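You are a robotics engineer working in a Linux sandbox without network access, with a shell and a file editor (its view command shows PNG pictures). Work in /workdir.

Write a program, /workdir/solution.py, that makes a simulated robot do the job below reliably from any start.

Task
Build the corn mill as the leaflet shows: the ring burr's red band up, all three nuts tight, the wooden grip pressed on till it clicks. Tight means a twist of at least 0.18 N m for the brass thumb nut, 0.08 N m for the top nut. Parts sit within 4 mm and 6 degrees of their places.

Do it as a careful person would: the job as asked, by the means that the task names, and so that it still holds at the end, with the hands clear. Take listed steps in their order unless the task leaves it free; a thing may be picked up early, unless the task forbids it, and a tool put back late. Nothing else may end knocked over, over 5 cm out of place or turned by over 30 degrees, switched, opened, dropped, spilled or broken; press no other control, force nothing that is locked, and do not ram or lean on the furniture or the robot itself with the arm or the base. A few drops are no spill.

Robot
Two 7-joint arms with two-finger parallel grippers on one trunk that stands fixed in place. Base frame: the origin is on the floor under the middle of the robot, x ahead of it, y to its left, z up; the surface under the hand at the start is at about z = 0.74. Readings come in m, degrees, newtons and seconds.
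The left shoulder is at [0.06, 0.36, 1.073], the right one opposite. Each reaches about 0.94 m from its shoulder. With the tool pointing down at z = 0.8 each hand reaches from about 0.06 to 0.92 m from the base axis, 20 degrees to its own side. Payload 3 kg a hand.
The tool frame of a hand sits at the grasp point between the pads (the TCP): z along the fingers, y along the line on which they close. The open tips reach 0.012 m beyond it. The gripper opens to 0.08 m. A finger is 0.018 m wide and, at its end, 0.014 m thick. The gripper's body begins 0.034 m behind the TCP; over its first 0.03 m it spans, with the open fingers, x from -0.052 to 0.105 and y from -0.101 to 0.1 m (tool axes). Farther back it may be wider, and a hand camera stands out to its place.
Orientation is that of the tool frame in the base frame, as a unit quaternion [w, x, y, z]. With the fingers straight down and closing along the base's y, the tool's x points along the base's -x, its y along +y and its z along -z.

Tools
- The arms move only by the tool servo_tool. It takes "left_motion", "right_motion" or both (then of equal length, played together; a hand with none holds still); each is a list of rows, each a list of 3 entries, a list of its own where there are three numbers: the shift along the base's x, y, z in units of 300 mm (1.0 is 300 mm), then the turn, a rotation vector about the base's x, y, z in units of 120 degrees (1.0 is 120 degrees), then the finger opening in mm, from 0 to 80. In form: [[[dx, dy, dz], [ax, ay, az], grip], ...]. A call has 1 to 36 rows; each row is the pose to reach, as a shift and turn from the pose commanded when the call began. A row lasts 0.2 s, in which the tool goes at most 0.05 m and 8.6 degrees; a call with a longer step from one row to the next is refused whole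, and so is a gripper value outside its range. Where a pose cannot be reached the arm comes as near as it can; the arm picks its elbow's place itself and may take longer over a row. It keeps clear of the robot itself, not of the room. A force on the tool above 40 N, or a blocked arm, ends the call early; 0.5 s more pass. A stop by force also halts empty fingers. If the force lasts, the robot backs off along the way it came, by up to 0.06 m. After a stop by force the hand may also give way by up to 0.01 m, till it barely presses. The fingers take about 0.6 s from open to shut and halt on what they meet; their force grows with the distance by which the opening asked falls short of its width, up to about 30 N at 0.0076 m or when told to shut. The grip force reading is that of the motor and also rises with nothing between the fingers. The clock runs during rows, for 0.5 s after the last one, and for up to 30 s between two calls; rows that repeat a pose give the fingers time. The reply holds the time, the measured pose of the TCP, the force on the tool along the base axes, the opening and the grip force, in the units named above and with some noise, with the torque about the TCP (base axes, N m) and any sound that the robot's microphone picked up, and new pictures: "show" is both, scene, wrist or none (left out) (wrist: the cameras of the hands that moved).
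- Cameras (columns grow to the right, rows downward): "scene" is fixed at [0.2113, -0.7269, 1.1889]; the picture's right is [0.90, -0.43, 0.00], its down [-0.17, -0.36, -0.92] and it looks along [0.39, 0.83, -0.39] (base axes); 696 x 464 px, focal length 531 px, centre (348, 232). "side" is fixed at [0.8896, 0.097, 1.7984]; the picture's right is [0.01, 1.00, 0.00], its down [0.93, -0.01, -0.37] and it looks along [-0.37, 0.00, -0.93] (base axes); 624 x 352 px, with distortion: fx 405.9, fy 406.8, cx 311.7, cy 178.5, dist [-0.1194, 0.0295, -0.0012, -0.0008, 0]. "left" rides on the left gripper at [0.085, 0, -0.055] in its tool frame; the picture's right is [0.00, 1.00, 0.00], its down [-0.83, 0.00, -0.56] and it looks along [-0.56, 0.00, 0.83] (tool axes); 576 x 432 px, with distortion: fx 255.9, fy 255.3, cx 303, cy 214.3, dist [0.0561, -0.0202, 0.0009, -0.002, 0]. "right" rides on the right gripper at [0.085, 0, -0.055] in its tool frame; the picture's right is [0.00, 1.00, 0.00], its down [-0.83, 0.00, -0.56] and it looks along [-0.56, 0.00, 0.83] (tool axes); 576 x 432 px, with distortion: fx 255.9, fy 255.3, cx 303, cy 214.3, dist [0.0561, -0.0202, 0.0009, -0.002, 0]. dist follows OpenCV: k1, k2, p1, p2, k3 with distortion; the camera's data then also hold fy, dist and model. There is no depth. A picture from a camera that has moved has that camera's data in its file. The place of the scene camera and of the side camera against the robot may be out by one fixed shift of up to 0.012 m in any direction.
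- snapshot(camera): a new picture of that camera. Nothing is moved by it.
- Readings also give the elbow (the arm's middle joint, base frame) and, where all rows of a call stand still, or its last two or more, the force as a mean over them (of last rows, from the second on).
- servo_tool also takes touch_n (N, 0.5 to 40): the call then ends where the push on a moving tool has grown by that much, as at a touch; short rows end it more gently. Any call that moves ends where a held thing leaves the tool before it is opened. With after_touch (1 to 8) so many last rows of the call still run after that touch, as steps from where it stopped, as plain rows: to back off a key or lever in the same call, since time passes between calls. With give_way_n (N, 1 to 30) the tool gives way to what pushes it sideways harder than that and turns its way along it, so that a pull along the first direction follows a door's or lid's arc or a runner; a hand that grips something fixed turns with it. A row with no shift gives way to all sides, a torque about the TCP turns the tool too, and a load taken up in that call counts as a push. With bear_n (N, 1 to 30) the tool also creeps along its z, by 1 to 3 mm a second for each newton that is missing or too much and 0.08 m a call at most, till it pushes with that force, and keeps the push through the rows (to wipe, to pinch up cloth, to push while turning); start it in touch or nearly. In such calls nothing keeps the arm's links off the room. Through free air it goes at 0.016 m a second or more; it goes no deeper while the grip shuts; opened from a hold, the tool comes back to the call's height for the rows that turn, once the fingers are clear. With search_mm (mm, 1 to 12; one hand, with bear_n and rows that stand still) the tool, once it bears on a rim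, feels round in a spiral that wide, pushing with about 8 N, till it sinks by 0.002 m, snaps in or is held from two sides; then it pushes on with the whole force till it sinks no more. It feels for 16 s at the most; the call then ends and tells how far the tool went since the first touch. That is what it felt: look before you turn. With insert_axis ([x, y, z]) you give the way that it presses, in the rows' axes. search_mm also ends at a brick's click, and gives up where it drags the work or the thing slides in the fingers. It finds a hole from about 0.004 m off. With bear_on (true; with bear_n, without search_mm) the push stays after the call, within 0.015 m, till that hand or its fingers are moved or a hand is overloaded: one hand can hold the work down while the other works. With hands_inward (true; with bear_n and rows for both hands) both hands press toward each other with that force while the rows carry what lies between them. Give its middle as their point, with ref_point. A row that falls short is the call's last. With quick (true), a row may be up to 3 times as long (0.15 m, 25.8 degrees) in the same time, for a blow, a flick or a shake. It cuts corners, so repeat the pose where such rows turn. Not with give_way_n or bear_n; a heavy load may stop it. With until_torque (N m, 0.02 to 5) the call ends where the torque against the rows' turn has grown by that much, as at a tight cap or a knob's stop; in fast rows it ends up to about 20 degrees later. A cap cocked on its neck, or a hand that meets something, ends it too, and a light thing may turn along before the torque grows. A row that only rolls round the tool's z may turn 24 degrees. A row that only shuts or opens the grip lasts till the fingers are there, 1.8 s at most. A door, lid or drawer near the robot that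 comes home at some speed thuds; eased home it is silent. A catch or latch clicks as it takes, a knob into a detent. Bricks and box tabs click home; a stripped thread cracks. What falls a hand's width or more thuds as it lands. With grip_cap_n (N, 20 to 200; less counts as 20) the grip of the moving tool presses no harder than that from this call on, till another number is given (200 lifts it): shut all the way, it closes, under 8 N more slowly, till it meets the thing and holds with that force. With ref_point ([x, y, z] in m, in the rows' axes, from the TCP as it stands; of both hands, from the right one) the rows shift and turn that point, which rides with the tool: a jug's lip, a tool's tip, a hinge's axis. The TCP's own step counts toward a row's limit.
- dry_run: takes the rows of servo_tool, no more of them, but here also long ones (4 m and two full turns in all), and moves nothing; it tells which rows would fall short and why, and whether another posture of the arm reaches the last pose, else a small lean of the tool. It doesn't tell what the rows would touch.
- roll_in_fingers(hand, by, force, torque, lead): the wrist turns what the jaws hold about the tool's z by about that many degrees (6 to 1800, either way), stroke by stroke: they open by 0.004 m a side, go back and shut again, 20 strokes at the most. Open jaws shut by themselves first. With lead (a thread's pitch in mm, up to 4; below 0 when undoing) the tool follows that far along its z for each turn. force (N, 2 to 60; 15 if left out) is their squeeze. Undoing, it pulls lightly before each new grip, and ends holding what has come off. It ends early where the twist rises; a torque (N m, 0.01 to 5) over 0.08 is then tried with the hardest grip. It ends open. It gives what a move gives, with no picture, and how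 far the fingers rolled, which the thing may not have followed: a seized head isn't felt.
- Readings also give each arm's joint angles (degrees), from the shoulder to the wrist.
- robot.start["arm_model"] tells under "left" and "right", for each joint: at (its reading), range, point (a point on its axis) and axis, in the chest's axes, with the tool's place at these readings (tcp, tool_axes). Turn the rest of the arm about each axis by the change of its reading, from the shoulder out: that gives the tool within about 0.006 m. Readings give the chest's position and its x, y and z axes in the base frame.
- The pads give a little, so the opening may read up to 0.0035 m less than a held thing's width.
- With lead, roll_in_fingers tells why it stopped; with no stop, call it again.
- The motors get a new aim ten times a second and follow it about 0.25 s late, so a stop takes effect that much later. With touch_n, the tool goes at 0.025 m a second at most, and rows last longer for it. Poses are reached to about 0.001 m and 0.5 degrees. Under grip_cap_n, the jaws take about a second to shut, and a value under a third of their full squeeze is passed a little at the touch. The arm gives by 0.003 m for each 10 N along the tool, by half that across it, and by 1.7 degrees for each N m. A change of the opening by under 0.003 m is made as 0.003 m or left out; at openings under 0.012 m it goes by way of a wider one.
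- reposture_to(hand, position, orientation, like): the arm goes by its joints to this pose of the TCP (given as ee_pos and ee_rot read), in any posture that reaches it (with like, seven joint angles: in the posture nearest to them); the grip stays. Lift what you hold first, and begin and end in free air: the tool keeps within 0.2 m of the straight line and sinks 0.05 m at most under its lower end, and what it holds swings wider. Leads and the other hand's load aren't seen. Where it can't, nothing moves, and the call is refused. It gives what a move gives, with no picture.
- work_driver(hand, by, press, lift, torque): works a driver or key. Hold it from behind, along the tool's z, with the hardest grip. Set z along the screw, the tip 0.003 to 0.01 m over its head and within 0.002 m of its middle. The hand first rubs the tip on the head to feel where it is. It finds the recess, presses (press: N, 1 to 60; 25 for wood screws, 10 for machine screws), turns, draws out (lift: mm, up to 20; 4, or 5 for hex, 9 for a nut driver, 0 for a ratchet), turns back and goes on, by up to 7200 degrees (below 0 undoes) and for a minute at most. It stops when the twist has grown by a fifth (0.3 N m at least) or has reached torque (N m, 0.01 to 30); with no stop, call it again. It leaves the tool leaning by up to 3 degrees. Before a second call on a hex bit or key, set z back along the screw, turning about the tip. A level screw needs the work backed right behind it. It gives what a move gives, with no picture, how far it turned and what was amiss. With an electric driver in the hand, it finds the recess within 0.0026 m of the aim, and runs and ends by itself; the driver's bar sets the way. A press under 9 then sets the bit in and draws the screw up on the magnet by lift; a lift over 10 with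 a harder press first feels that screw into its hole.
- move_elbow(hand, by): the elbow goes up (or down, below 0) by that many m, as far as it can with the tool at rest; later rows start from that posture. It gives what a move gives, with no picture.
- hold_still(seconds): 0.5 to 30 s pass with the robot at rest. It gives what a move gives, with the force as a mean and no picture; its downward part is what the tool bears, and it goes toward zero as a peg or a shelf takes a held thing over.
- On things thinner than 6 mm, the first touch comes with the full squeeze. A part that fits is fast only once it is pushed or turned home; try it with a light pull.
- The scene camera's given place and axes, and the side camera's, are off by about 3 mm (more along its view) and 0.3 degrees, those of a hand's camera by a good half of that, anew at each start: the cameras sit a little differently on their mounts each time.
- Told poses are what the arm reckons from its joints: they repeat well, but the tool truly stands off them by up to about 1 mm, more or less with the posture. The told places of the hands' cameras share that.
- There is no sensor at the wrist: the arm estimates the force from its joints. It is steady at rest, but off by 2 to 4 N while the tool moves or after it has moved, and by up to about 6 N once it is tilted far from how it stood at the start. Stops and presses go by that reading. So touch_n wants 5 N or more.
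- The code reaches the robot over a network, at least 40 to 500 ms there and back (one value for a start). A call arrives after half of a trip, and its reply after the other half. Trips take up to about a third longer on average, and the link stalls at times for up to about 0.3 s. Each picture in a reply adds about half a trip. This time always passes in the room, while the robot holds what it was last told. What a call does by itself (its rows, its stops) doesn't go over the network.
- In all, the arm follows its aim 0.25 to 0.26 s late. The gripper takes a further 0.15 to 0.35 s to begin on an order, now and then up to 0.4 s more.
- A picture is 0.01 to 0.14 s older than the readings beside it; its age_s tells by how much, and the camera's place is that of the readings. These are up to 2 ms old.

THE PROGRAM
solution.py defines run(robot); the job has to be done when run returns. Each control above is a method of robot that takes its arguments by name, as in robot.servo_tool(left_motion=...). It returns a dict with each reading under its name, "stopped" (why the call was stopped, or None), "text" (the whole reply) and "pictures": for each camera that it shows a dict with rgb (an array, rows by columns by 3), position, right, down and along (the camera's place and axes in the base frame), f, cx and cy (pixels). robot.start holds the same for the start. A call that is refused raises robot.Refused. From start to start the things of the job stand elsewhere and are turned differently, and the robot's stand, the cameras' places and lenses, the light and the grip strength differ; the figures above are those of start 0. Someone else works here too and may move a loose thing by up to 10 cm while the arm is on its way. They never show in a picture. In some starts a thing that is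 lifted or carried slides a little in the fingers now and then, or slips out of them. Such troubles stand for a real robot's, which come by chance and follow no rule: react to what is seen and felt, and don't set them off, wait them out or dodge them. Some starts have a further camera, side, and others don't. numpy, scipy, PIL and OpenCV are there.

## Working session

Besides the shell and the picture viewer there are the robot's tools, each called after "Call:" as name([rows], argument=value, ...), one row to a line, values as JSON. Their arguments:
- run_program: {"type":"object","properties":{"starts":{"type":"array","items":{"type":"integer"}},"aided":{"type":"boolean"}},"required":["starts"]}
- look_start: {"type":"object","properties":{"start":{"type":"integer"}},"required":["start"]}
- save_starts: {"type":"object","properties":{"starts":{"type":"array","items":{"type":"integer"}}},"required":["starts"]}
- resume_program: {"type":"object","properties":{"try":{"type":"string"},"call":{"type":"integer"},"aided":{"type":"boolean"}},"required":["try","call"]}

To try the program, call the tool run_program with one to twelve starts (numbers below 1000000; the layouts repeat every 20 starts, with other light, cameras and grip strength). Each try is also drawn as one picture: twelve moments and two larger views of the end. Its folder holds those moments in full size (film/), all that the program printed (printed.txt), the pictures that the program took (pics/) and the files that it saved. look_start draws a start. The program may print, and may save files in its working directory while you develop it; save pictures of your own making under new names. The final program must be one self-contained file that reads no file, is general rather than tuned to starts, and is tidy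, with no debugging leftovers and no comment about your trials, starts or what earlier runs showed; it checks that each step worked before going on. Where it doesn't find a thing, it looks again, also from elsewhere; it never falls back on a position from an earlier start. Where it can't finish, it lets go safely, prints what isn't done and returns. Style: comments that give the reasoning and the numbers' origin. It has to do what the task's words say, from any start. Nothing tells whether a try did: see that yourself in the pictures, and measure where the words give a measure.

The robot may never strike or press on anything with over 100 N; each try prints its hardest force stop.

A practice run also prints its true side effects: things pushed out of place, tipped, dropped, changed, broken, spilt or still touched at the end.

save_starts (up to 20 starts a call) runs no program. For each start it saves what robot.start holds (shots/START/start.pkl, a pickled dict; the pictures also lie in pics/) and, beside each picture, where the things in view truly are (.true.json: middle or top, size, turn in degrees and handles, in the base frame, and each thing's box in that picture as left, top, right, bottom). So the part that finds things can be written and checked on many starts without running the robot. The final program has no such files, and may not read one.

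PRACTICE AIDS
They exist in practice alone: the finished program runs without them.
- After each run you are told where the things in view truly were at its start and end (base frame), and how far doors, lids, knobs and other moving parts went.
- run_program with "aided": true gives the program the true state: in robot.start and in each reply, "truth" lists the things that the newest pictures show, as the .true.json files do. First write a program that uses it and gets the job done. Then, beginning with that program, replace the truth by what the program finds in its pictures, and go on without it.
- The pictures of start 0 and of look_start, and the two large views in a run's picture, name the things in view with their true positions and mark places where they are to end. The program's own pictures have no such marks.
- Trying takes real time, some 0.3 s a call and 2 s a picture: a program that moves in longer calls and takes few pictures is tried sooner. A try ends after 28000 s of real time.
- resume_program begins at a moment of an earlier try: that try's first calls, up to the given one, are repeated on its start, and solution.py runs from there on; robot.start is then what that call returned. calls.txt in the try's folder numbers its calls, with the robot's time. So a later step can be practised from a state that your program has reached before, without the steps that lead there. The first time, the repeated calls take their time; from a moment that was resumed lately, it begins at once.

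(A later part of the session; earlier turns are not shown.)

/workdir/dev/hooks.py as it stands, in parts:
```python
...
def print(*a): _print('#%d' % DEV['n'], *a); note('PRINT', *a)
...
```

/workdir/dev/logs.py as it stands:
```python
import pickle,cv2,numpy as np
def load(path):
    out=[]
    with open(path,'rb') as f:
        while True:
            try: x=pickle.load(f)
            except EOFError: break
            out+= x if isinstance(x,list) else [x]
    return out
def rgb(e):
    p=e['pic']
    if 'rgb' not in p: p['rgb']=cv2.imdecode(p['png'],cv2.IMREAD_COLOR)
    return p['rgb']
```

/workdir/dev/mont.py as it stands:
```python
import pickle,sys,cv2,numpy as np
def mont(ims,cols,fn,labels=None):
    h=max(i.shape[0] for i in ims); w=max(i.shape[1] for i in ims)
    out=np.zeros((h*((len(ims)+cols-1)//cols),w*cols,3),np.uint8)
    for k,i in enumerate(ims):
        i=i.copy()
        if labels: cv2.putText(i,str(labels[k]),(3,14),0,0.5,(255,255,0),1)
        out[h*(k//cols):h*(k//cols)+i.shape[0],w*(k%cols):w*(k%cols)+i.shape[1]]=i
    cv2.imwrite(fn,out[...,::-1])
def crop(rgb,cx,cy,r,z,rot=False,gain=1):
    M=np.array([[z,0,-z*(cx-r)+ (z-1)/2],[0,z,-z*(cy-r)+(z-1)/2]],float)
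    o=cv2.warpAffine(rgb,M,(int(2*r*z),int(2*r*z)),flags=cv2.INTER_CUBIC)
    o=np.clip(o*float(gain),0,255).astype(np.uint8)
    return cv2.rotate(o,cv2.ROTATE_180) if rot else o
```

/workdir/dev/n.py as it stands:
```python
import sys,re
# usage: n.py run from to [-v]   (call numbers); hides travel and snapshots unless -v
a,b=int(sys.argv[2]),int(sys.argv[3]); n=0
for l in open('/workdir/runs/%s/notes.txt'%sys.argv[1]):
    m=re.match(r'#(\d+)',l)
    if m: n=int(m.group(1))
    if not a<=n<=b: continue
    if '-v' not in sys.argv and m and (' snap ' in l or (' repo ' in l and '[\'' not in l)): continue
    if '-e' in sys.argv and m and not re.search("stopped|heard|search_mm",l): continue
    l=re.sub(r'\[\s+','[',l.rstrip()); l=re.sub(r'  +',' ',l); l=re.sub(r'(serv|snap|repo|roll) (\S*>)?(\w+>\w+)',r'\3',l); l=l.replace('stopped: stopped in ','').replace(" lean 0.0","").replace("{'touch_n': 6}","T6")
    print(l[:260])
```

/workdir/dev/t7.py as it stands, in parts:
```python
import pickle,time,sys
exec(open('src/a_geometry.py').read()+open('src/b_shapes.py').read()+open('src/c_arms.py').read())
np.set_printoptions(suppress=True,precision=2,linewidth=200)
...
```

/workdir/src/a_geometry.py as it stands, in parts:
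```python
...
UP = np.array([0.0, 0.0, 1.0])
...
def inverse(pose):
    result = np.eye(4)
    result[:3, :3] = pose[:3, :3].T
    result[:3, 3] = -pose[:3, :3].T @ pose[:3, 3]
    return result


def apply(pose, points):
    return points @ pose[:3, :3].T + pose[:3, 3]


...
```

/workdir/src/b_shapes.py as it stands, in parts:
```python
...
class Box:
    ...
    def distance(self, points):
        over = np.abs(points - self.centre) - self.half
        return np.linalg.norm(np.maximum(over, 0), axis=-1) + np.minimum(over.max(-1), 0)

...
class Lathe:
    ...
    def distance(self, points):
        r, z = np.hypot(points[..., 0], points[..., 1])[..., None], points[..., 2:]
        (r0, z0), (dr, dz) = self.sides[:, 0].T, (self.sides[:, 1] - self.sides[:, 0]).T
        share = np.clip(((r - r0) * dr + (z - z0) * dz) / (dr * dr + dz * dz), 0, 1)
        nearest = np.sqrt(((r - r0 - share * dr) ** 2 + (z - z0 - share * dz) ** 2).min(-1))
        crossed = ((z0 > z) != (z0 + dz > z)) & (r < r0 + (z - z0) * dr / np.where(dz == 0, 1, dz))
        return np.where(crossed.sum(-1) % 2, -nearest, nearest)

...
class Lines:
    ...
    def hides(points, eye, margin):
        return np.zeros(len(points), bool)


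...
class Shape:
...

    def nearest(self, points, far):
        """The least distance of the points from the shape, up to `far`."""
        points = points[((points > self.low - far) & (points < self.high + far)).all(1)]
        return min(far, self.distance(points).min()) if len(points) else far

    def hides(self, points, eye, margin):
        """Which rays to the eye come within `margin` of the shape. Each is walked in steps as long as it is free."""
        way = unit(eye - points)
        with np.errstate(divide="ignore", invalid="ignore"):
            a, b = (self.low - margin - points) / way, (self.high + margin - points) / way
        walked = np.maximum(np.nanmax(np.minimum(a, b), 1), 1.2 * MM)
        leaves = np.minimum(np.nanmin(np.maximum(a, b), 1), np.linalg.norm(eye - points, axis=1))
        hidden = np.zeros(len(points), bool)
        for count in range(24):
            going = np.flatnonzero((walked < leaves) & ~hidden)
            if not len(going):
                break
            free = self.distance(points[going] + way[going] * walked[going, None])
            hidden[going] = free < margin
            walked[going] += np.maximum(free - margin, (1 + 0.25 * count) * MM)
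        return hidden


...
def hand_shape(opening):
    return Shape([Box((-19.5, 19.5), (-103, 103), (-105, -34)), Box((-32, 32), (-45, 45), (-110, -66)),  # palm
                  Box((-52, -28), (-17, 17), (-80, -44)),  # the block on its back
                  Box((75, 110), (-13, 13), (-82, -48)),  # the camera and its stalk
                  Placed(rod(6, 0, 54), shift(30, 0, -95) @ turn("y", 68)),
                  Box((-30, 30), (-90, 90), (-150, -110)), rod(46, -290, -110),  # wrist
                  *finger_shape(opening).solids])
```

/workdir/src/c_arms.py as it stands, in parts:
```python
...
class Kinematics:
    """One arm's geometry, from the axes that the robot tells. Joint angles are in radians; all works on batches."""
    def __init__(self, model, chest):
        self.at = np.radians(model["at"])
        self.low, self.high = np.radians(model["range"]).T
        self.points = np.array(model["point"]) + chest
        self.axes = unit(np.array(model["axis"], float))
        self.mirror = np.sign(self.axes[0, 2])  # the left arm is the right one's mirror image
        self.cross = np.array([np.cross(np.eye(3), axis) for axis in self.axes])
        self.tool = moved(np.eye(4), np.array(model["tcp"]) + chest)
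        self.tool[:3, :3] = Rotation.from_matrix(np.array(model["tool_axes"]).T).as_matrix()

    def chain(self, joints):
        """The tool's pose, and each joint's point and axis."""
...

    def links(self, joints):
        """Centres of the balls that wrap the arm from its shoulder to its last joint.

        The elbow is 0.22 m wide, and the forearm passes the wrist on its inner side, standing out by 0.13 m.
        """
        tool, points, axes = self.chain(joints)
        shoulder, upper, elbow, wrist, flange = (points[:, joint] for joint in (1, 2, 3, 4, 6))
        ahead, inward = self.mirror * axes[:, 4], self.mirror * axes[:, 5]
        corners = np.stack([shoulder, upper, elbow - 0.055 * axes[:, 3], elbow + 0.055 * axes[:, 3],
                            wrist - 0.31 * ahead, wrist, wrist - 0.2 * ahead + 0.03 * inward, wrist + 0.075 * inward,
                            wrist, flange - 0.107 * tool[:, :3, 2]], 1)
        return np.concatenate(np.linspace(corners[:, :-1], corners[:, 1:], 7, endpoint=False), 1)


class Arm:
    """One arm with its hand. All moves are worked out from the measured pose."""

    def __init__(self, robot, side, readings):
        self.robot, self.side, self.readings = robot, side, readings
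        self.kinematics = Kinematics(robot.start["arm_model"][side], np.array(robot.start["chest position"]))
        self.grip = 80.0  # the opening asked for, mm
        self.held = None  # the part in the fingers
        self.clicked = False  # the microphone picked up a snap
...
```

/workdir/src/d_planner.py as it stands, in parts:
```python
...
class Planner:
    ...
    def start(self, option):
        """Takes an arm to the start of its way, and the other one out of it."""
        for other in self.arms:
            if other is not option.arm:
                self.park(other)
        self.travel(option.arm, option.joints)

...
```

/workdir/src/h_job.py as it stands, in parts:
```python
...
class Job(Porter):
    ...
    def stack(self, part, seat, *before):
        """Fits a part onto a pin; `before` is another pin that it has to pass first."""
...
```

```bash
cd /workdir && grep -n "stopped in\|stopped:" runs/022_*/notes.txt | grep -v TOUCH | grep -v "022_start303" | cut -c1-420; python dev/n.py 022_start300 540 552 -v | cut -c1-200
```

```text
runs/022_start300/notes.txt:329:#263 t584 roll tighten_thumb_nut l p[-64.5  -0.5 168.3] yaw 89 lean 0 F[ 1.0 -0.5  0.1] w39.5 q[  5  26  22 111 -12  46 -63] {'by': 720, 'force': 30, 'lead': 1.0, 'torque': 0.25} ['fingers rolled: 114.0', 'strokes: 4', 'stopped: the twist at the wrist rose to the torque asked for']
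runs/022_start300/notes.txt:390:#312 t808 roll tighten_thumb_nut l p[ 64.1  -0.4 166.4] yaw 16 lean 0 F[ 1.8 -1.6 -1.1] w38.8 q[   5    8   26  137   -6   36 -134] {'by': 720, 'force': 30, 'lead': 1.0, 'torque': 0.25} ['fingers rolled: 667.0', 'strokes: 6', 'stopped: the twist at the wrist rose to the torque asked for']
runs/022_start300/notes.txt:650:#546 t1157 serv tighten_top_nut>hard_stroke>roll r p[ -0.4  -2.1 200.5] yaw 156 lean 3 F[3.2 1.7 4.8] w24.3  ['stops so far: 1, the hardest at 40 N', 'stopped in row 9 (right hand): the force on the tool passed its limit at 40 N (the readings are from after the stop); the commanded pose is now the measured one']
runs/022_start300/notes.txt:651:PRINT Trouble: the right arm was stopped: stopped in row 9 (right hand): the force on the tool passed its limit at 40 N (the readings are from after the stop); the commanded pose is now the measured one.
runs/022_start301/notes.txt:290:#227 t484 serv stack>thread>lower l p[-65.8   0.7 172.8] yaw -1 lean 0 F[-1.7  2.0  0.8] w24.8 {'bear_n': 9, 'search_mm': 4} ['the left tool went since the first touch: [0.0, 0.0002, -0.0001]', 'stopped in row 3 (left hand): it sank and bears again, or is held from two sides; the commanded pose is now the measured one']
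runs/022_start301/notes.txt:329:#257 t704 roll tighten_thumb_nut l p[-64.6  -0.0 167.8] yaw -47 lean 0 F[-0.2  0.9 -1.5] w38.8 q[ -2  10  36 135 -10  37 -96] {'by': 720, 'force': 30, 'lead': 1.0, 'torque': 0.25} ['fingers rolled: 133.0', 'strokes: 3', 'stopped: the twist at the wrist rose to the torque asked for']
runs/022_start301/notes.txt:393:#310 t970 roll tighten_thumb_nut r p[ 66.0  -0.3 166.2] yaw -178 lean 0 F[-0.9 -1.6  0.5] w38.8 q[ 14  10  22 133  -7  38 -51] {'by': 720, 'force': 30, 'lead': 1.0, 'torque': 0.25} ['fingers rolled: 692.0', 'strokes: 7', 'stopped: the twist at the wrist rose to the torque asked for']
runs/022_start302/notes.txt:336:#273 t630 roll tighten_thumb_nut r p[-66.1   0.2 168.0] yaw 115 lean 0 F[-0.3 -1.9 -0.8] w39.6 q[ 31  15  18 126  -7  40  30] {'by': 720, 'force': 30, 'lead': 1.0, 'torque': 0.25} ['fingers rolled: 108.0', 'strokes: 3', 'stopped: the twist at the wrist rose to the torque asked for']
runs/022_start302/notes.txt:400:#325 t867 roll tighten_thumb_nut l p[ 66.4   0.1 167.4] yaw -13 lean 0 F[ 0.8 -0.7 -0.4] w39.6 q[ 21  19  30 123 -14  42 -45] {'by': 720, 'force': 30, 'lead': 1.0, 'torque': 0.25} ['fingers rolled: 694.0', 'strokes: 7', 'stopped: the twist at the wrist rose to the torque asked for']
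runs/022_start302/notes.txt:473:#383 t967 serv stack>fetch>set_aside>slide>pinch>surround>advance r p[168.8  53.6  22.6] yaw -177 lean 0 F[-1.0 -1.9 -0.7] w13.6 {'touch_n': 6} ['stops so far: 1, the hardest at 40 N', 'stopped in row 6 (right hand): the force on the tool passed its limit at 40 N (the readings are from after the stop); the commanded pose is now the measured one']
runs/022_start304/notes.txt:296:#239 t558 roll tighten_thumb_nut r p[-66.1   0.2 167.2] yaw 139 lean 0 F[-0.1  0.4 -0.8] w38.6 q[ 37  28  13 105  -8  48  10] {'by': 720, 'force': 30, 'lead': 1.0, 'torque': 0.25} ['fingers rolled: 115.0', 'strokes: 3', 'stopped: the twist at the wrist rose to the torque asked for']
runs/022_start304/notes.txt:356:#289 t787 roll tighten_thumb_nut r p[ 65.9  -0.6 167.8] yaw 101 lean 1 F[-0.1  2.6 -0.6] w38.6 q[ 27  14  13 128  -6  38  39] {'by': 720, 'force': 30, 'lead': 1.0, 'torque': 0.25} ['fingers rolled: 667.0', 'strokes: 6', 'stopped: the twist at the wrist rose to the torque asked for']
runs/022_start306/notes.txt:220:#176 t339 serv stack>fetch>set_aside>slide>pinch>set_grip r p[159.1  51.9  23.5] yaw -175 lean 0 F[1.9 1.5 3.1] w8.0  ['stops so far: 1, the hardest at 40 N', 'stopped in row 1 (right hand): the force on the tool passed its limit at 40 N (the readings are from after the stop); the commanded pose is now the measured one']
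runs/022_start306/notes.txt:221:PRINT Trouble: the right arm was stopped: stopped in row 1 (right hand): the force on the tool passed its limit at 40 N (the readings are from after the stop); the commanded pose is now the measured one.
runs/022_start306/notes.txt:237:#191 t376 serv stack>fetch>set_aside>slide>pinch>set_grip l p[160.0  56.0  24.4] yaw -175 lean 0 F[-0.3 -1.5  0.6] w13.1  ['stops so far: 2, the hardest at 40 N', 'stopped in row 1 (left hand): the force on the tool passed its limit at 40 N (the readings are from after the stop); the commanded pose is now the measured one']
runs/022_start306/notes.txt:238:PRINT Trouble: the left arm was stopped: stopped in row 1 (left hand): the force on the tool passed its limit at 40 N (the readings are from after the stop); the commanded pose is now the measured one.
runs/022_start306/notes.txt:359:#294 t716 roll tighten_thumb_nut l p[-69.1  -3.1 170.2] yaw -60 lean 0 F[ 0.4 -1.0  0.6] w39.4 q[  3  11  40 135 -12  37 -96] {'by': 720, 'force': 30, 'lead': 1.0, 'torque': 0.25} ['stops so far: 2, the hardest at 40 N', 'fingers rolled: 109.0', 'strokes: 3', 'stopped: the twist at the wrist rose to the torque asked for']
runs/022_start306/notes.txt:423:#346 t948 roll tighten_thumb_nut r p[ 65.7  -0.1 164.9] yaw 74 lean 0 F[1.8 0.8 1.5] w38.7 q[ 17   0  15 148   1  33  44] {'by': 720, 'force': 30, 'lead': 1.0, 'torque': 0.25} ['stops so far: 2, the hardest at 40 N', 'fingers rolled: 667.0', 'strokes: 6', 'stopped: the twist at the wrist rose to the torque asked for']
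#540 t1149 press>nudge r p[-1.4 -2.7 200.4] yaw -155 lean 3 F[4.2 8.4 28.3] w24.3
#541 t1150 press>nudge r p[-1.5 -2.8 200.4] yaw -155 lean 3 F[2.5 10.5 26.7] w24.3
#542 t1151 press>nudge r p[-1.5 -2.9 200.3] yaw -155 lean 3 F[1.6 11.7 27.0] w24.3
#543 t1152 press>nudge r p[-1.6 -3.0 200.3] yaw -155 lean 3 F[3.4 14.2 27.3] w24.3
#544 t1153 press>nudge r p[-1.5 -3.0 200.4] yaw -155 lean 3 F[-0.4 12.0 24.8] w24.3
#545 t1154 press>nudge r p[-1.6 -3.1 200.3] yaw -155 lean 3 F[2.2 15.3 27.3] w24.3
#546 t1157 hard_stroke>roll r p[-0.4 -2.1 200.5] yaw 156 lean 3 F[3.2 1.7 4.8] w24.3 ['stops so far: 1, the hardest at 40 N', 'stopped in row 9 (right hand): the force on the tool passed its limit at 
PRINT Trouble: the right arm was row 9 (right hand): the force on the tool passed its limit at 40 N (the readings are from after the stop); the commanded pose is now the measured one.
#547 t1158 recover>set_grip r p[-0.1 -3.3 199.4] yaw 156 lean 3 F[1.3 -2.5 0.1] w38.4 ['stops so far: 1, the hardest at 40 N']
#548 t1160 serv recover r p[-0.4 -3.4 215.7] yaw 156 lean 3 F[1.2 -2.1 0.4] w38.4 {'touch_n': 15} ['stops so far: 1, the hardest at 40 N']
 PLAN top nut left hold 0 cost 0.4
#549 t1170 surround>set_grip l p[319.1 -574.6 410.3] yaw -129 lean 0 F[1.2 -2.1 -1.8] w38.8 ['stops so far: 1, the hardest at 40 N']
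#550 t1173 travel>reposture r p[-119.6 501.2 340.7] yaw 148 lean 5 F[1.0 -1.2 0.4] w38.4 q[8 3 -15 113 5 66 29] ['stops so far: 1, the hardest at 40 N']
#551 t1175 travel>reposture r p[163.3 815.8 410.5] yaw 141 lean 0 F[1.5 -0.8 2.9] w38.4 q[-52 -26 -2 133 -1 73 -9] ['stops so far: 1, the hardest at 40 N']
#552 t1178 travel>reposture l p[51.8 -374.7 346.5] yaw -132 lean 1 F[1.7 -1.9 0.2] w38.8 q[-9 -9 -4 127 0 63 29] ['stops so far: 1, the hardest at 40 N']
```

```bash
cd /workdir && python - <<'E'
p='src/c_arms.py'; s=open(p).read()
old=s[s.index("    def links(self, joints):"):s.index("class Arm:")]
new='''    def links(self, joints):
        """Centres of the balls that wrap the arm from its shoulder to its last joint.

        Shoulder and elbow are over 0.2 m wide, and the forearm passes the wrist on the inner side, 0.13 m out.
        """
        tool, points, axes = self.chain(joints)
        shoulder, upper, elbow, wrist, flange = (points[:, joint] for joint in (1, 2, 3, 4, 6))
        ahead, inward = self.mirror * axes[:, 4], self.mirror * axes[:, 5]
        corners = np.stack([shoulder - 0.07 * axes[:, 1], shoulder + 0.07 * axes[:, 1], shoulder, upper,
                            elbow - 0.055 * axes[:, 3], elbow + 0.055 * axes[:, 3], wrist - 0.31 * ahead, wrist,
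                            wrist - 0.2 * ahead + 0.03 * inward, wrist + 0.075 * inward, wrist,
                            flange - 0.14 * tool[:, :3, 2]], 1)
        return np.concatenate(np.linspace(corners[:, :-1], corners[:, 1:], 7), 1)


'''
s=s.replace(old,new)
s=s.replace("""        self.cross = np.array([np.cross""","""        self.column = np.linspace(self.points[0], self.points[0] - 0.3 * UP, 7)  # what the shoulder stands on
        self.cross = np.array([np.cross""")
open(p,'w').write(s)
p='src/b_shapes.py'; s=open(p).read()
old=s[s.index("    def nearest(self, points, far):"):s.index("    def hides(self, points, eye, margin):\n        \"\"\"Which")]
new='''    def nearest(self, points, far):
        """The least distance of a set of points (or of each of several sets) from the shape, up to `far`."""
        near = ((points > self.low - far) & (points < self.high + far)).all(-1)
        distances = np.full(near.shape, far)
        if near.any():
            distances[near] = np.minimum(far, self.distance(points[near]))
        return distances.min(-1)

'''
s=s.replace(old,new)
open(p,'w').write(s)
E
cd dev && cat > t15.py <<'E'
from lib import *
from scipy.spatial.distance import cdist
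s=pickle.load(open('/workdir/shots/0/start.pkl','rb'))
K={side:Kinematics(s['arm_model'][side],np.array(s['chest position'])) for side in('left','right')}
park=np.radians([-52,-26,-2,133,-1,73,-9])
its=np.vstack([K['right'].links(park)[0],K['right'].column])
def room(q):
    q=np.radians(q); tool=K['left'].chain(q)[0][0]
    return round((cdist(K['left'].links(q)[0],its).min()-0.12)*1000), round((hand_shape(40).nearest(apply(inverse(tool),its),0.3)-0.06)*1000), (tool[:3,3]*1000).round()
for q in ([52,20,8,109,-4,51,-29],[57,31,9,102,-6,47,-22],[60,37,9,99,-8,45,-18],[60,32,10,96,-7,53,-14],[58,42,6,87,-6,52,-2],[61,42,7,84,-6,54,6],[62,41,7,81,-5,59,8]): print('ok',q,room(q))
for q in ([62,42,10,95,-9,43,-15],[61,39.5,9.5,97,-8.5,44,-16.5],[66,50,7,82,-7,50,-2],[62,46,6.5,84.5,-6.5,51,-2]): print('no',q,room(q))
L=pickle.load(open('layouts.pkl','rb'))
print(type(L), (L[0] if not isinstance(L,dict) else list(L.items())[0]).__repr__()[:600])
E
python t15.py; cat mock.py
```

```text
ok [52, 20, 8, 109, -4, 51, -29] (136, 141, array([ 378., -177.,  959.]))
ok [57, 31, 9, 102, -6, 47, -22] (63, 84, array([ 337., -239.,  897.]))
ok [60, 37, 9, 99, -8, 45, -18] (33, 69, array([ 310., -260.,  853.]))
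ok [60, 32, 10, 96, -7, 53, -14] (34, 44, array([ 308., -270.,  922.]))
ok [58, 42, 6, 87, -6, 52, -2] (70, 127, array([ 385., -270.,  869.]))
ok [61, 42, 7, 84, -6, 54, 6] (32, 82, array([ 348., -301.,  889.]))
ok [62, 41, 7, 81, -5, 59, 8] (30, 72, array([ 339., -308.,  918.]))
no [62, 42, 10, 95, -9, 43, -15] (12, 64, array([ 285., -288.,  827.]))
no [61, 39.5, 9.5, 97, -8.5, 44, -16.5] (21, 65, array([ 298., -274.,  840.]))
no [66, 50, 7, 82, -7, 50, -2] (-9, 68, array([ 288., -321.,  811.]))
no [62, 46, 6.5, 84.5, -6.5, 51, -2] (25, 94, array([ 338., -298.,  840.]))
<class 'dict'> (0, [('brass thumb nut', array([0.4 , 0.01, 0.75]), array([0.03, 0.03, 0.01]), -115.0), ('brass thumb nut', array([ 0.64, -0.11,  0.75]), array([0.03, 0.03, 0.01]), -38.0), ('bridge', array([ 0.73, -0.2 ,  0.75]), array([0.16, 0.02, 0.01]), 172.0), ('cone burr', array([0.69, 0.22, 0.75]), array([0.04, 0.04, 0.03]), -90.0), ('copper hopper', array([0.51, 0.47, 0.77]), array([0.1 , 0.1 , 0.05]), 157.0), ('crank', array([ 0.68, -0.28,  0.75]), array([0.1 , 0.02, 0.02]), -18.0), ('meal drawer', array([0.47, 0.33, 0.76]), array([0.07, 0.13, 0.04]), -72.0), ('mill body', array([0.56, 0.12, 0.82]), a
"""kinematic mock of the robot with stubbed eyes, for checking plans"""
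import os
os.environ['OMP_NUM_THREADS']=os.environ['OPENBLAS_NUM_THREADS']='1'
from lib import *
import time,traceback
G=SOL
class Refused(Exception): pass
LAY=pickle.load(open('/workdir/dev/layouts.pkl','rb'))
NAME={'meal drawer':'drawer','copper hopper':'hopper','brass thumb nut':'thumb nut','wooden grip':'grip','mill leaflet':'leaflet'}
class Robot:
    def __init__(self,st):
        self.start=s=pickle.load(open('/workdir/shots/%d/start.pkl'%(st%20),'rb')); self.Refused=Refused; self.t=0; self.n=0
        self.K={h:Kinematics(s['arm_model'][h],np.array(s['chest position'])) for h in('left','right')}
        self.q={h:np.radians(s[h+'_joint angles']) for h in self.K}; self.w={h:0.08 for h in self.K}; self.job=None; self.worst={}
    def reply(self,text=''):
        r=dict(t=round(self.t,1),text=text,stopped=None,pictures={'left':None,'right':None,'scene':None}); self.n+=1
        for h in self.K:
            T=self.K[h].chain(self.q[h])[0][0]
            r.update({h+'_ee_pos':T[:3,3],h+'_ee_rot':np.roll(Rotation.from_matrix(T[:3,:3]).as_quat(),1),h+'_joint angles':np.degrees(self.q[h]),h+'_gripper_width':self.w[h],h+'_gripper_force':0,h+'_contact_force':[0,0,0],h+'_torque':[0,0,0]})
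        return r
    def where(self): return '>'.join(f.name for f in traceback.extract_stack() if '/src/' in f.filename and f.name not in('call','servo','attempt','move','put','run'))
    def check(self,h):
        J=self.job; arm=next(a for a in J.arms if a.side==h); T=self.K[h].chain(self.q[h])[0][0]
        for t in J.planner.standing([self.target]):
            d=apart(hand_shape(round(self.w[h]*1000)),T,t.shape,t.pose)/MM
            if d<1: self.warn('hand-'+t.name,d)
            if arm.held and t.root is not J.mill and t is not arm.held.stand:
                d=apart(arm.held.shape,T@arm.held.offset,t.shape,t.pose)/MM
                if d<1: self.warn('load-'+t.name,d)
    target=None
    def warn(self,what,d):
        k=(what,self.where(),self.target and self.target.name); self.worst[k]=min(self.worst.get(k,99),d)
    def snapshot(self,camera): self.t+=0.3; return self.reply()
    def hold_still(self,seconds): self.t+=seconds; return self.reply()
    def roll_in_fingers(self,**k): self.target.offset=shift(z=65); return self.reply('rose to the torque')
    def reposture_to(self,hand,position,orientation,like): self.q[hand]=np.radians(like); self.t+=2.5; return self.reply()
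    def servo_tool(self,**k):
        text='heard: snap' if k.get('bear_n') else ''
        for h in self.K:
            if h+'_motion' in k:
                T0=self.K[h].chain(self.q[h])[0][0]; last=(np.zeros(3),np.zeros(3))
                assert len(k[h+'_motion'])<=36
                for i,(d,a,g) in enumerate(k[h+'_motion']):
                    assert np.linalg.norm(np.array(d)-last[0])*.3<=0.05 and np.linalg.norm(np.array(a)-last[1])*120<=24.001; last=(d,a)
                    T=T0.copy(); T[:3,3]+=np.array(d)*.3; T[:3,:3]=Rotation.from_rotvec(np.array(a)*120,degrees=True).as_matrix()@T0[:3,:3]
                    q,ok=self.K[h].solve(T[None],self.q[h][None],8); self.q[h]=q[0]; self.t+=.2; self.w[h]=(g if g>0 else self.width)/1000
                    if not ok[0]: self.warn('reach',-gap(self.K[h].chain(q)[0][0],T)/MM)
                    if i%3==0 or i==len(k[h+'_motion'])-1: self.check(h)
        self.t+=.5
        return self.reply(text)
def mock(st,upto=99,verbose=False):
    r=Robot(st); J=Job(r); r.job=J; E=J.eyes; ev=[]
    def survey(leaflet,wall):
        L=list(LAY[st%20]); rng=np.random.default_rng(st)
        if st%20 in(3,13): L.append(('mill leaflet',[0.85,-0.059] if st%20==3 else [0.906,-0.11],0,-88 if st%20==3 else -97))
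        for n,c,z,y in L:
            if n=='spindle': continue
            t=next(t for t in J.things if t.name==NAME.get(n,n) and t.lost); t.pose=true_pose(dict(name=n,centre=c,yaw=y,foot_top_z=[.74])); t.lost=False
        back=leaflet.pose[0,3]+0.0965+0.14; E.table=np.array([[back-0.7,-0.6],[back,0.6]]); wall.pose=on_table(back,0); wall.lost=False
        for arm,sign in zip(J.arms,(1,-1)):
            tool=moved(hand_down(0,15),[0.56,0.22*sign,1.2])@shift(-85,0,55); J.planner.hop(arm,arm.kinematics.postures([tool])[0][0])
    J.survey=survey
    E.look=lambda arm:1
    for n in('confirm','review','measure_mill','measure_load','search'): setattr(E,n,lambda *a,**k:None)
    E.measure_pin=lambda *a:True
    E.measure=lambda thing,pose,*a:Fit(pose,1,100)
    E.measure_rise=lambda part,picture,way:Fit(raised(part.pose,4) if 'nut' in part.name and abs(way[2]-0.006)<1e-6 else J.drawer_at(-58) if part is J.drawer else part.pose,1,100)
    def crank(c,p):
        if r.target is J.top_nut and 'tighten' in r.where():
            J.top_nut.offset=shift(z=130); c.pose=spun(c.pose,-90,c.pose[:3,3])
    E.measure_crank=crank
    s0=J.surround
    def surround(part,plan):
        r.target=part; r.width=plan.hold.width; option=plan.pick
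        if verbose or option.cost>6 or plan.hold.cost>=3: ev.append('%s:%s%.0f+%.0f'%(part.name,option.arm.side[0],option.cost,plan.hold.cost))
        s0(part,plan)
    l0=J.slide
    def slide(part,plan): p=part.pose; l0(part,plan); ev.append('SLID %s %.0f'%(part.name,gap(p,part.pose)/MM))
    J.slide=slide
    J.surround=surround
    a0=J.set_aside
    def aside(part,*a,**k): ev.append('ASIDE:'+part.name); a0(part,*a,**k)
    J.set_aside=aside
    p0=J.plan_carry
    def plan(part,*a):
        p=p0(part,*a)
        if p is None: ev.append('NOPLAN:'+part.name)
        elif p.place.cost>6 or verbose: ev.append('>%s:%.0f'%(part.name,p.place.cost))
        return p
    J.plan_carry=plan
    G.print=lambda *a:ev.append('['+' '.join(a)+']')
    t0=time.time()
    for k,(name,step) in enumerate(list(J.steps())[:upto]):
        if J.attempt(step): ev.append('FAILED '+name); break
    else: J.attempt(J.clear_hands)
    print(st,'sim %d calls %d cpu %d'%(r.t,r.n,time.time()-t0),' '.join(ev)[:700])
    for k,d in r.worst.items(): print('    %.1f'%d,*k)
    sys.stdout.flush()
    return J
if __name__=='__main__':
    for st in map(int,sys.argv[1:]): mock(st)
```

```bash
cd /workdir && python dev/n.py 022_start302 372 400 | sed -e "s/\['stops so far: ., the hardest at 40 N'\]//" | cut -c1-200; echo; python dev/n.py 022_start306 165 215 | sed -e "s/\['stops so far: ., the hardest at 40 N'\]//" | cut -c1-200; grep -l "slide>" runs/*/notes.txt
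```

```text
#372 t947 surround>set_grip r p[694.2 -103.2 410.4] yaw 47 lean 0 F[-0.5 -2.8 -3.1] w13.6
 confirm crank [167.8 84.9 0.5] yaw -86.5 ERR[0.9 1.0 0.0] dyaw -0.5 trueyaw -178.0 sup 0.81/251 (0.8s)
 confirm grip [228.7 -34.9 0.5] yaw 92.0 ERR[0.4 -0.9 0.0] sup 0.58/156 (0.1s)
#380 t963 surround>advance r p[170.0 52.7 48.3] yaw -177 lean 0 F[0.5 -1.5 -0.6] w13.6 T6
 confirm crank [168.0 84.6 0.5] yaw -86.6 ERR[1.1 0.7 0.0] dyaw -0.6 trueyaw -178.0 sup 0.76/297 (0.6s)
#383 t967 surround>advance r p[168.8 53.6 22.6] yaw -177 lean 0 F[-1.0 -1.9 -0.7] w13.6 T6 ['stops so far: 1, the hardest at 40 N', 'stopped in row 6 (right hand): the force on the tool passed its lim
#384 t968 pinch>surround r p[169.0 53.3 22.5] yaw -177 lean 0 F[-2.2 -2.0 5.8] w13.6 
#385 t969 pinch>set_grip r p[169.5 53.5 22.3] yaw -177 lean 0 F[-1.4 -1.8 6.1] w0.0 
#386 t971 set_aside>slide r p[186.4 86.0 22.5] yaw -177 lean 0 F[-2.8 -6.4 5.0] w0.0 
#387 t973 slide>set_grip r p[186.8 85.8 22.5] yaw -177 lean 0 F[-1.5 -3.8 -2.5] w14.0 
#388 t974 set_aside>slide r p[187.3 85.3 79.6] yaw -177 lean 0 F[-0.4 -1.3 -3.8] w14.0 
 confirm crank [185.7 124.7 0.5] yaw -86.6 ERR[1.2 1.1 0.0] dyaw -0.6 trueyaw -178.0 sup 0.79/253 (0.5s)
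 PLAN crank left hold 0 cost 0.4
#391 t978 surround>set_grip l p[-704.4 -151.6 410.5] yaw 137 lean 0 F[2.0 -0.1 -2.1] w29.0 
#392 t981 travel>reposture r p[485.1 110.9 246.8] yaw 116 lean 2 F[-0.6 -1.2 -2.1] w14.0 q[-13 -5 -4 138 2 47 -42] 
#393 t982 travel>reposture r p[694.4 -103.3 410.8] yaw 47 lean 0 F[-1.6 -0.3 -1.6] w14.0 q[-52 -26 -2 133 -1 73 -9] 
#394 t986 travel>reposture l p[-396.2 203.4 370.1] yaw 26 lean 0 F[1.1 -0.1 -1.6] w29.0 q[-9 5 8 107 -1 68 -68] 
#395 t989 travel>reposture l p[187.5 92.6 243.7] yaw -87 lean 0 F[0.4 -0.8 -0.8] w29.0 q[49 36 2 80 -2 65 -127] 
#396 t990 travel>reposture l p[186.8 92.2 74.5] yaw -87 lean 0 F[-0.4 -0.5 -0.5] w29.0 q[50 49 1 83 -1 48 -127] 
 confirm crank [184.1 125.9 0.5] yaw -86.3 ERR[-0.4 2.4 -0.0] dyaw -0.3 trueyaw -178.0 sup 0.73/212 (0.7s)
#399 t995 surround>advance l p[187.1 94.3 42.1] yaw -87 lean 0 F[-0.6 -1.0 1.6] w29.0 T6 

 measure_mill mill body [435.5 -62.7 740.5] yaw -88.0 ERR[0.4 -1.0 0.5] dyaw -0.0 sup (0.8s)
 measure_pin spindle [-0.0 0.0 50.0] yaw 0.0 lean 0.7 ERR[0.6 -0.7 0.4] dyaw -1.0 trueyaw -87.0 sup 0.56/67 (0.1s)
 measure_rise hopper [0.2 -0.1 86.6] yaw 0.0 lean 0.3 ERR[-0.2 -0.5 0.0] sup 0.84/388 (0.1s)
==== STEP 8 fit the bridge at call 165 cpu 63
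 PLAN bridge right hold 3 cost 0.2
#166 t325 surround>set_grip r p[9.5 46.0 213.0] yaw 166 lean 40 F[3.7 1.1 0.4] w14.4
 confirm bridge [158.7 51.0 -0.5] yaw 96.0 ERR[0.4 -1.1 0.0] dyaw -0.0 sup 0.94/329 (0.3s)
#171 t333 surround>advance r p[158.5 51.3 48.4] yaw -174 lean 0 F[2.3 -0.2 0.3] w14.4 T6
 confirm bridge [158.6 51.2 -0.5] yaw 96.0 ERR[0.3 -0.9 -0.0] dyaw -0.1 sup 0.89/399 (0.3s)
#174 t337 surround>advance r p[157.7 51.4 23.7] yaw -174 lean 0 F[1.2 0.1 1.9] w14.4 T6 ['stopped in row 6 (right hand): TOUCH']
#175 t338 pinch>surround r p[158.9 51.7 23.5] yaw -174 lean 0 F[0.1 -1.8 9.9] w13.8
#176 t339 pinch>set_grip r p[159.1 51.9 23.5] yaw -175 lean 0 F[1.9 1.5 3.1] w8.0 ['stops so far: 1, the hardest at 40 N', 'stopped in row 1 (right hand): the force on the tool passed its limit at 40 
PRINT Trouble: the right arm was row 1 (right hand): the force on the tool passed its limit at 40 N (the readings are from after the stop); the commanded pose is now the measured one.
#177 t340 recover>set_grip r p[159.0 51.8 23.5] yaw -175 lean 0 F[2.3 1.1 1.7] w22.1 
#178 t349 serv recover r p[158.8 51.3 214.6] yaw -175 lean 0 F[3.1 -0.5 0.4] w21.8 {'touch_n': 15} 
 PLAN bridge left hold 3 cost 0.8
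#179 t354 surround>set_grip l p[-766.8 -109.0 409.5] yaw 133 lean 0 F[1.3 0.7 -0.1] w15.7 
#180 t358 travel>reposture r p[632.5 -158.2 409.8] yaw 43 lean 0 F[1.2 -1.0 1.3] w21.8 q[-52 -26 -2 133 -1 73 -9] 
#181 t362 travel>reposture l p[-384.9 219.5 310.1] yaw -28 lean 19 F[-0.7 0.0 0.5] w15.7 q[-18 14 28 105 -23 74 -98] 
#182 t365 travel>reposture l p[158.7 51.2 251.2] yaw -174 lean 0 F[-1.1 0.0 0.7] w15.7 q[14 52 60 76 -45 76 -188] 
#183 t366 travel>reposture l p[159.1 50.7 81.4] yaw -174 lean 0 F[0.7 -1.3 0.9] w15.7 q[16 65 54 79 -55 63 -183] 
 confirm bridge [158.7 56.3 -0.5] yaw 95.3 ERR[0.4 0.2 -0.0] dyaw 0.2 sup 0.88/328 (0.3s)
#186 t370 surround>advance l p[158.6 56.3 49.3] yaw -175 lean 0 F[1.6 -1.3 1.7] w15.7 T6 
 confirm bridge [158.9 56.3 -0.5] yaw 95.5 ERR[0.5 0.3 -0.0] dyaw 0.5 sup 0.82/394 (0.3s)
#189 t374 surround>advance l p[159.6 56.0 23.4] yaw -175 lean 0 F[0.6 -1.4 5.3] w15.7 T6 
#190 t375 pinch>surround l p[159.7 56.3 23.4] yaw -175 lean 0 F[1.1 -2.8 9.9] w15.4 
#191 t376 pinch>set_grip l p[160.0 56.0 24.4] yaw -175 lean 0 F[-0.3 -1.5 0.6] w13.1 ['stops so far: 2, the hardest at 40 N', 'stopped in row 1 (left hand): the force on the tool passed its limit at 4
PRINT Trouble: the left arm was row 1 (left hand): the force on the tool passed its limit at 40 N (the readings are from after the stop); the commanded pose is now the measured one.
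#192 t378 recover>set_grip l p[159.9 56.2 23.6] yaw -175 lean 0 F[-0.1 -0.5 0.7] w26.9 
#193 t386 serv recover l p[159.9 56.5 214.3] yaw -175 lean 0 F[0.3 -0.2 -1.5] w26.9 {'touch_n': 15} 
 PLAN bridge right hold 6 cost 2.1
#194 t395 surround>set_grip r p[632.2 -157.4 409.7] yaw 43 lean 0 F[2.8 -0.6 2.3] w13.8 
#195 t398 travel>reposture l p[-392.1 224.2 296.6] yaw -28 lean 18 F[0.3 -0.6 -0.8] w26.9 q[-18 15 28 105 -24 73 -98] 
#196 t401 travel>reposture l p[-766.8 -109.5 409.6] yaw 133 lean 0 F[-0.5 -0.1 -0.1] w26.9 q[-53 -26 -2 133 -1 73 -9] 
#197 t404 travel>reposture r p[452.3 81.4 253.4] yaw 115 lean 2 F[2.5 0.1 1.9] w13.8 q[-16 -3 -2 134 3 49 -47] 
#198 t406 travel>reposture r p[153.2 106.0 80.6] yaw -175 lean 0 F[2.8 1.5 2.5] w13.8 q[23 20 -6 135 4 25 -84] 
 confirm bridge [159.7 56.1 -0.5] yaw 95.5 ERR[0.3 -0.9 0.0] dyaw 0.5 sup 0.94/333 (0.5s)
#201 t410 surround>advance r p[155.3 106.0 49.0] yaw -175 lean 0 F[1.5 1.3 1.8] w13.8 T6 
 confirm bridge [159.7 56.2 -0.5] yaw 95.5 ERR[0.2 -0.9 0.0] dyaw 0.5 sup 0.91/379 (0.5s)
#204 t414 surround>advance r p[154.7 106.4 23.5] yaw -175 lean 0 F[3.0 0.7 2.6] w13.8 T6 ['stops so far: 2, the hardest at 40 N', 'stopped in row 6 (right hand): TOUCH']
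#205 t415 pinch>surround r p[155.3 106.2 23.6] yaw -174 lean 0 F[1.7 1.3 8.0] w13.8 
#206 t417 pinch>set_grip r p[155.1 106.3 23.5] yaw -174 lean 0 F[2.6 1.6 6.1] w0.0 
#207 t418 set_aside>slide r p[175.0 107.7 23.4] yaw -174 lean 0 F[-1.4 0.3 8.2] w0.0 
#208 t420 slide>set_grip r p[175.5 107.7 23.5] yaw -174 lean 0 F[1.7 1.9 1.4] w14.1 
#209 t422 set_aside>slide r p[175.9 107.3 80.7] yaw -174 lean 0 F[3.8 0.8 1.1] w14.1 
 confirm bridge [175.4 63.9 -0.5] yaw 94.9 ERR[0.7 -0.6 0.0] dyaw -0.1 sup 0.94/321 (0.3s)
 PLAN bridge right hold 1 cost 4.7
#212 t426 surround>set_grip r p[175.7 107.5 80.6] yaw -174 lean 0 F[3.7 0.7 1.1] w35.8 
#213 t429 travel>reposture r p[172.8 95.7 74.0] yaw 95 lean 0 F[2.0 -1.2 0.9] w35.8 q[13 19 2 138 -2 23 9] 
 confirm bridge [174.9 63.7 -0.5] yaw 94.9 ERR[0.2 -0.8 0.0] dyaw -0.1 sup 0.74/237 (0.4s)
runs/019_start225/notes.txt
runs/019_start229/notes.txt
runs/022_start302/notes.txt
runs/022_start306/notes.txt
```

```bash
cd /workdir && python dev/n.py 022_start300 160 200 | cut -c1-230; grep -c "slipped" runs/*/printed.txt | grep -v ":0"; grep -h "left the tool\|thud" runs/*/notes.txt | cut -c1-300
```

```text
 confirm bridge [-211.1 267.6 0.1] yaw 177.9 ERR[0.9 0.3 0.0] dyaw -0.3 sup 0.68/262 (0.8s)
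 confirm crank [-124.8 351.0 0.1] yaw 168.3 ERR[1.5 0.8 0.0] dyaw 0.1 trueyaw -18.0 sup 0.73/295 (0.2s)
#165 t275 surround>advance r p[-211.1 268.4 42.8] yaw 178 lean 0 F[2.7 -2.6 1.2] w35.7 T6
 confirm bridge [-211.0 267.7 0.1] yaw 177.8 ERR[1.0 0.4 0.0] dyaw -0.3 sup 0.66/299 (0.3s)
 confirm crank [-124.9 351.4 0.1] yaw 168.3 ERR[1.4 1.2 0.0] dyaw 0.2 trueyaw -18.0 sup 0.67/254 (0.1s)
#168 t278 surround>advance r p[-211.1 267.6 13.8] yaw 177 lean 0 F[0.8 -1.1 2.0] w35.7 T6
#169 t279 pinch>surround r p[-211.2 267.5 13.9] yaw 178 lean 0 F[0.5 -1.2 1.5] w35.7
#170 t281 pinch>set_grip r p[-211.3 267.6 13.9] yaw 178 lean 0 F[0.1 -1.2 1.3] w21.7
#173 t284 fetch>take r p[-210.6 267.5 73.8] yaw 178 lean 0 F[0.9 -0.9 -0.9] w21.7
#174 t285 travel>reposture r p[-162.6 163.8 159.7] yaw 179 lean 1 F[4.1 -3.5 2.8] w0.0 q[23 36 0 93 0 50 30] ['stopped (right hand): the held thing left the tool; the commanded pose is now the measured one']
PRINT Trouble: the bridge slipped out of the fingers.
#175 t287 recover>set_grip r p[-163.2 161.9 159.9] yaw 179 lean 1 F[1.6 -2.0 1.7] w14.1
#176 t290 serv recover r p[-165.4 168.9 210.6] yaw 179 lean 1 F[1.3 -1.7 -1.6] w14.1 {'touch_n': 15}
#178 t293 view>set_grip r p[-90.6 171.0 259.2] yaw -174 lean 10 F[-0.6 -2.3 2.3] w80.2
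 search bridge [-168.9 141.7 0.1] yaw -10.5 ERR[-0.8 1.5 0.0] dyaw 0.3 truetilt 180
 search took 1s
 PLAN bridge right hold 1 cost 4.2
#181 t298 surround>set_grip r p[-90.6 171.0 259.2] yaw -174 lean 10 F[-0.5 -2.3 2.2] w35.7
 confirm bridge [-168.3 140.7 0.1] yaw 169.5 ERR[-0.2 0.4 0.0] dyaw 0.3 truetilt 180 sup 0.67/218 (0.4s)
 confirm thumb nut [-108.4 197.1 0.1] yaw -173.8 ERR[0.3 1.1 0.0] trueyaw -38.0 sup 0.75/104 (0.1s)
 confirm spacer [-173.8 94.6 0.1] yaw -173.8 ERR[0.4 0.3 0.0] sup 0.68/124 (0.0s)
#185 t304 surround>advance r p[-199.5 146.5 42.7] yaw 170 lean 0 F[-0.7 -0.9 1.5] w35.7 T6
 confirm bridge [-168.7 140.9 0.1] yaw 169.5 ERR[-0.6 0.6 0.0] dyaw 0.4 truetilt 180 sup 0.68/248 (0.4s)
 confirm thumb nut [-108.5 197.3 0.1] yaw -173.8 ERR[0.3 1.3 0.0] trueyaw -38.0 sup 0.71/110 (0.1s)
 confirm spacer [-174.0 94.6 0.1] yaw -173.8 ERR[0.2 0.3 0.0] sup 0.76/158 (0.1s)
#188 t307 surround>advance r p[-200.4 145.8 14.1] yaw 170 lean 0 F[3.1 -0.6 -0.6] w35.7 T6
#189 t308 pinch>surround r p[-200.7 147.0 14.0] yaw 169 lean 0 F[4.0 -1.1 -2.1] w35.7
#190 t310 pinch>set_grip r p[-200.7 147.0 13.9] yaw 169 lean 0 F[3.9 -1.2 -2.2] w21.3
#193 t313 fetch>take r p[-200.6 147.2 73.5] yaw 169 lean 0 F[0.6 0.7 -0.1] w21.3
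 measure_mill mill body [551.6 92.4 739.8] yaw 173.8 ERR[1.0 0.3 -0.2] dyaw -0.2 sup (0.9s)
 measure_load bridge [-0.6 -0.6 218.2] yaw 180.0 lean 0.4 ERR[-0.3 0.0 0.1] dyaw -0.3 truetilt 180 sup 0.81/245 0.81/245 (0.2s)
 measure_pin spindle [0.0 -0.0 50.0] yaw -0.0 lean 0.2 ERR[0.6 0.5 -0.2] dyaw -0.2 trueyaw -126.0 sup 0.00/0 (0.0s)
#198 t319 thread>aim r p[-32.7 -25.3 232.0] yaw 180 lean 0 F[1.8 -2.3 0.2] w21.3 T6
 measure_pin spindle [-0.0 -0.0 50.0] yaw -0.0 lean 0.1 ERR[0.3 0.5 -0.2] dyaw -0.2 trueyaw -126.0 sup 0.55/35 (0.4s)
runs/022_start300/printed.txt:1
#247 servo left  t 367.5 (1.0) p [ 0.5087 -0.2432  0.7986] F [-0.8 -0.2  1.4] T [ 0.15 -0.17 -0.07] w 0.0 23.1 q [ 46  58  11  71 -12  52 -38] ['stopped in row 4 (left hand): the held thing left the tool; the commanded pose is now the measured one']
#174 t285 repo stack>fetch>travel>reposture r p[-162.6  163.8  159.7] yaw 179 lean 1 F[ 4.1 -3.5  2.8] w0.0 q[23 36  0 93  0 50 30]  ['stopped (right hand): the held thing left the tool; the commanded pose is now the measured one']
```

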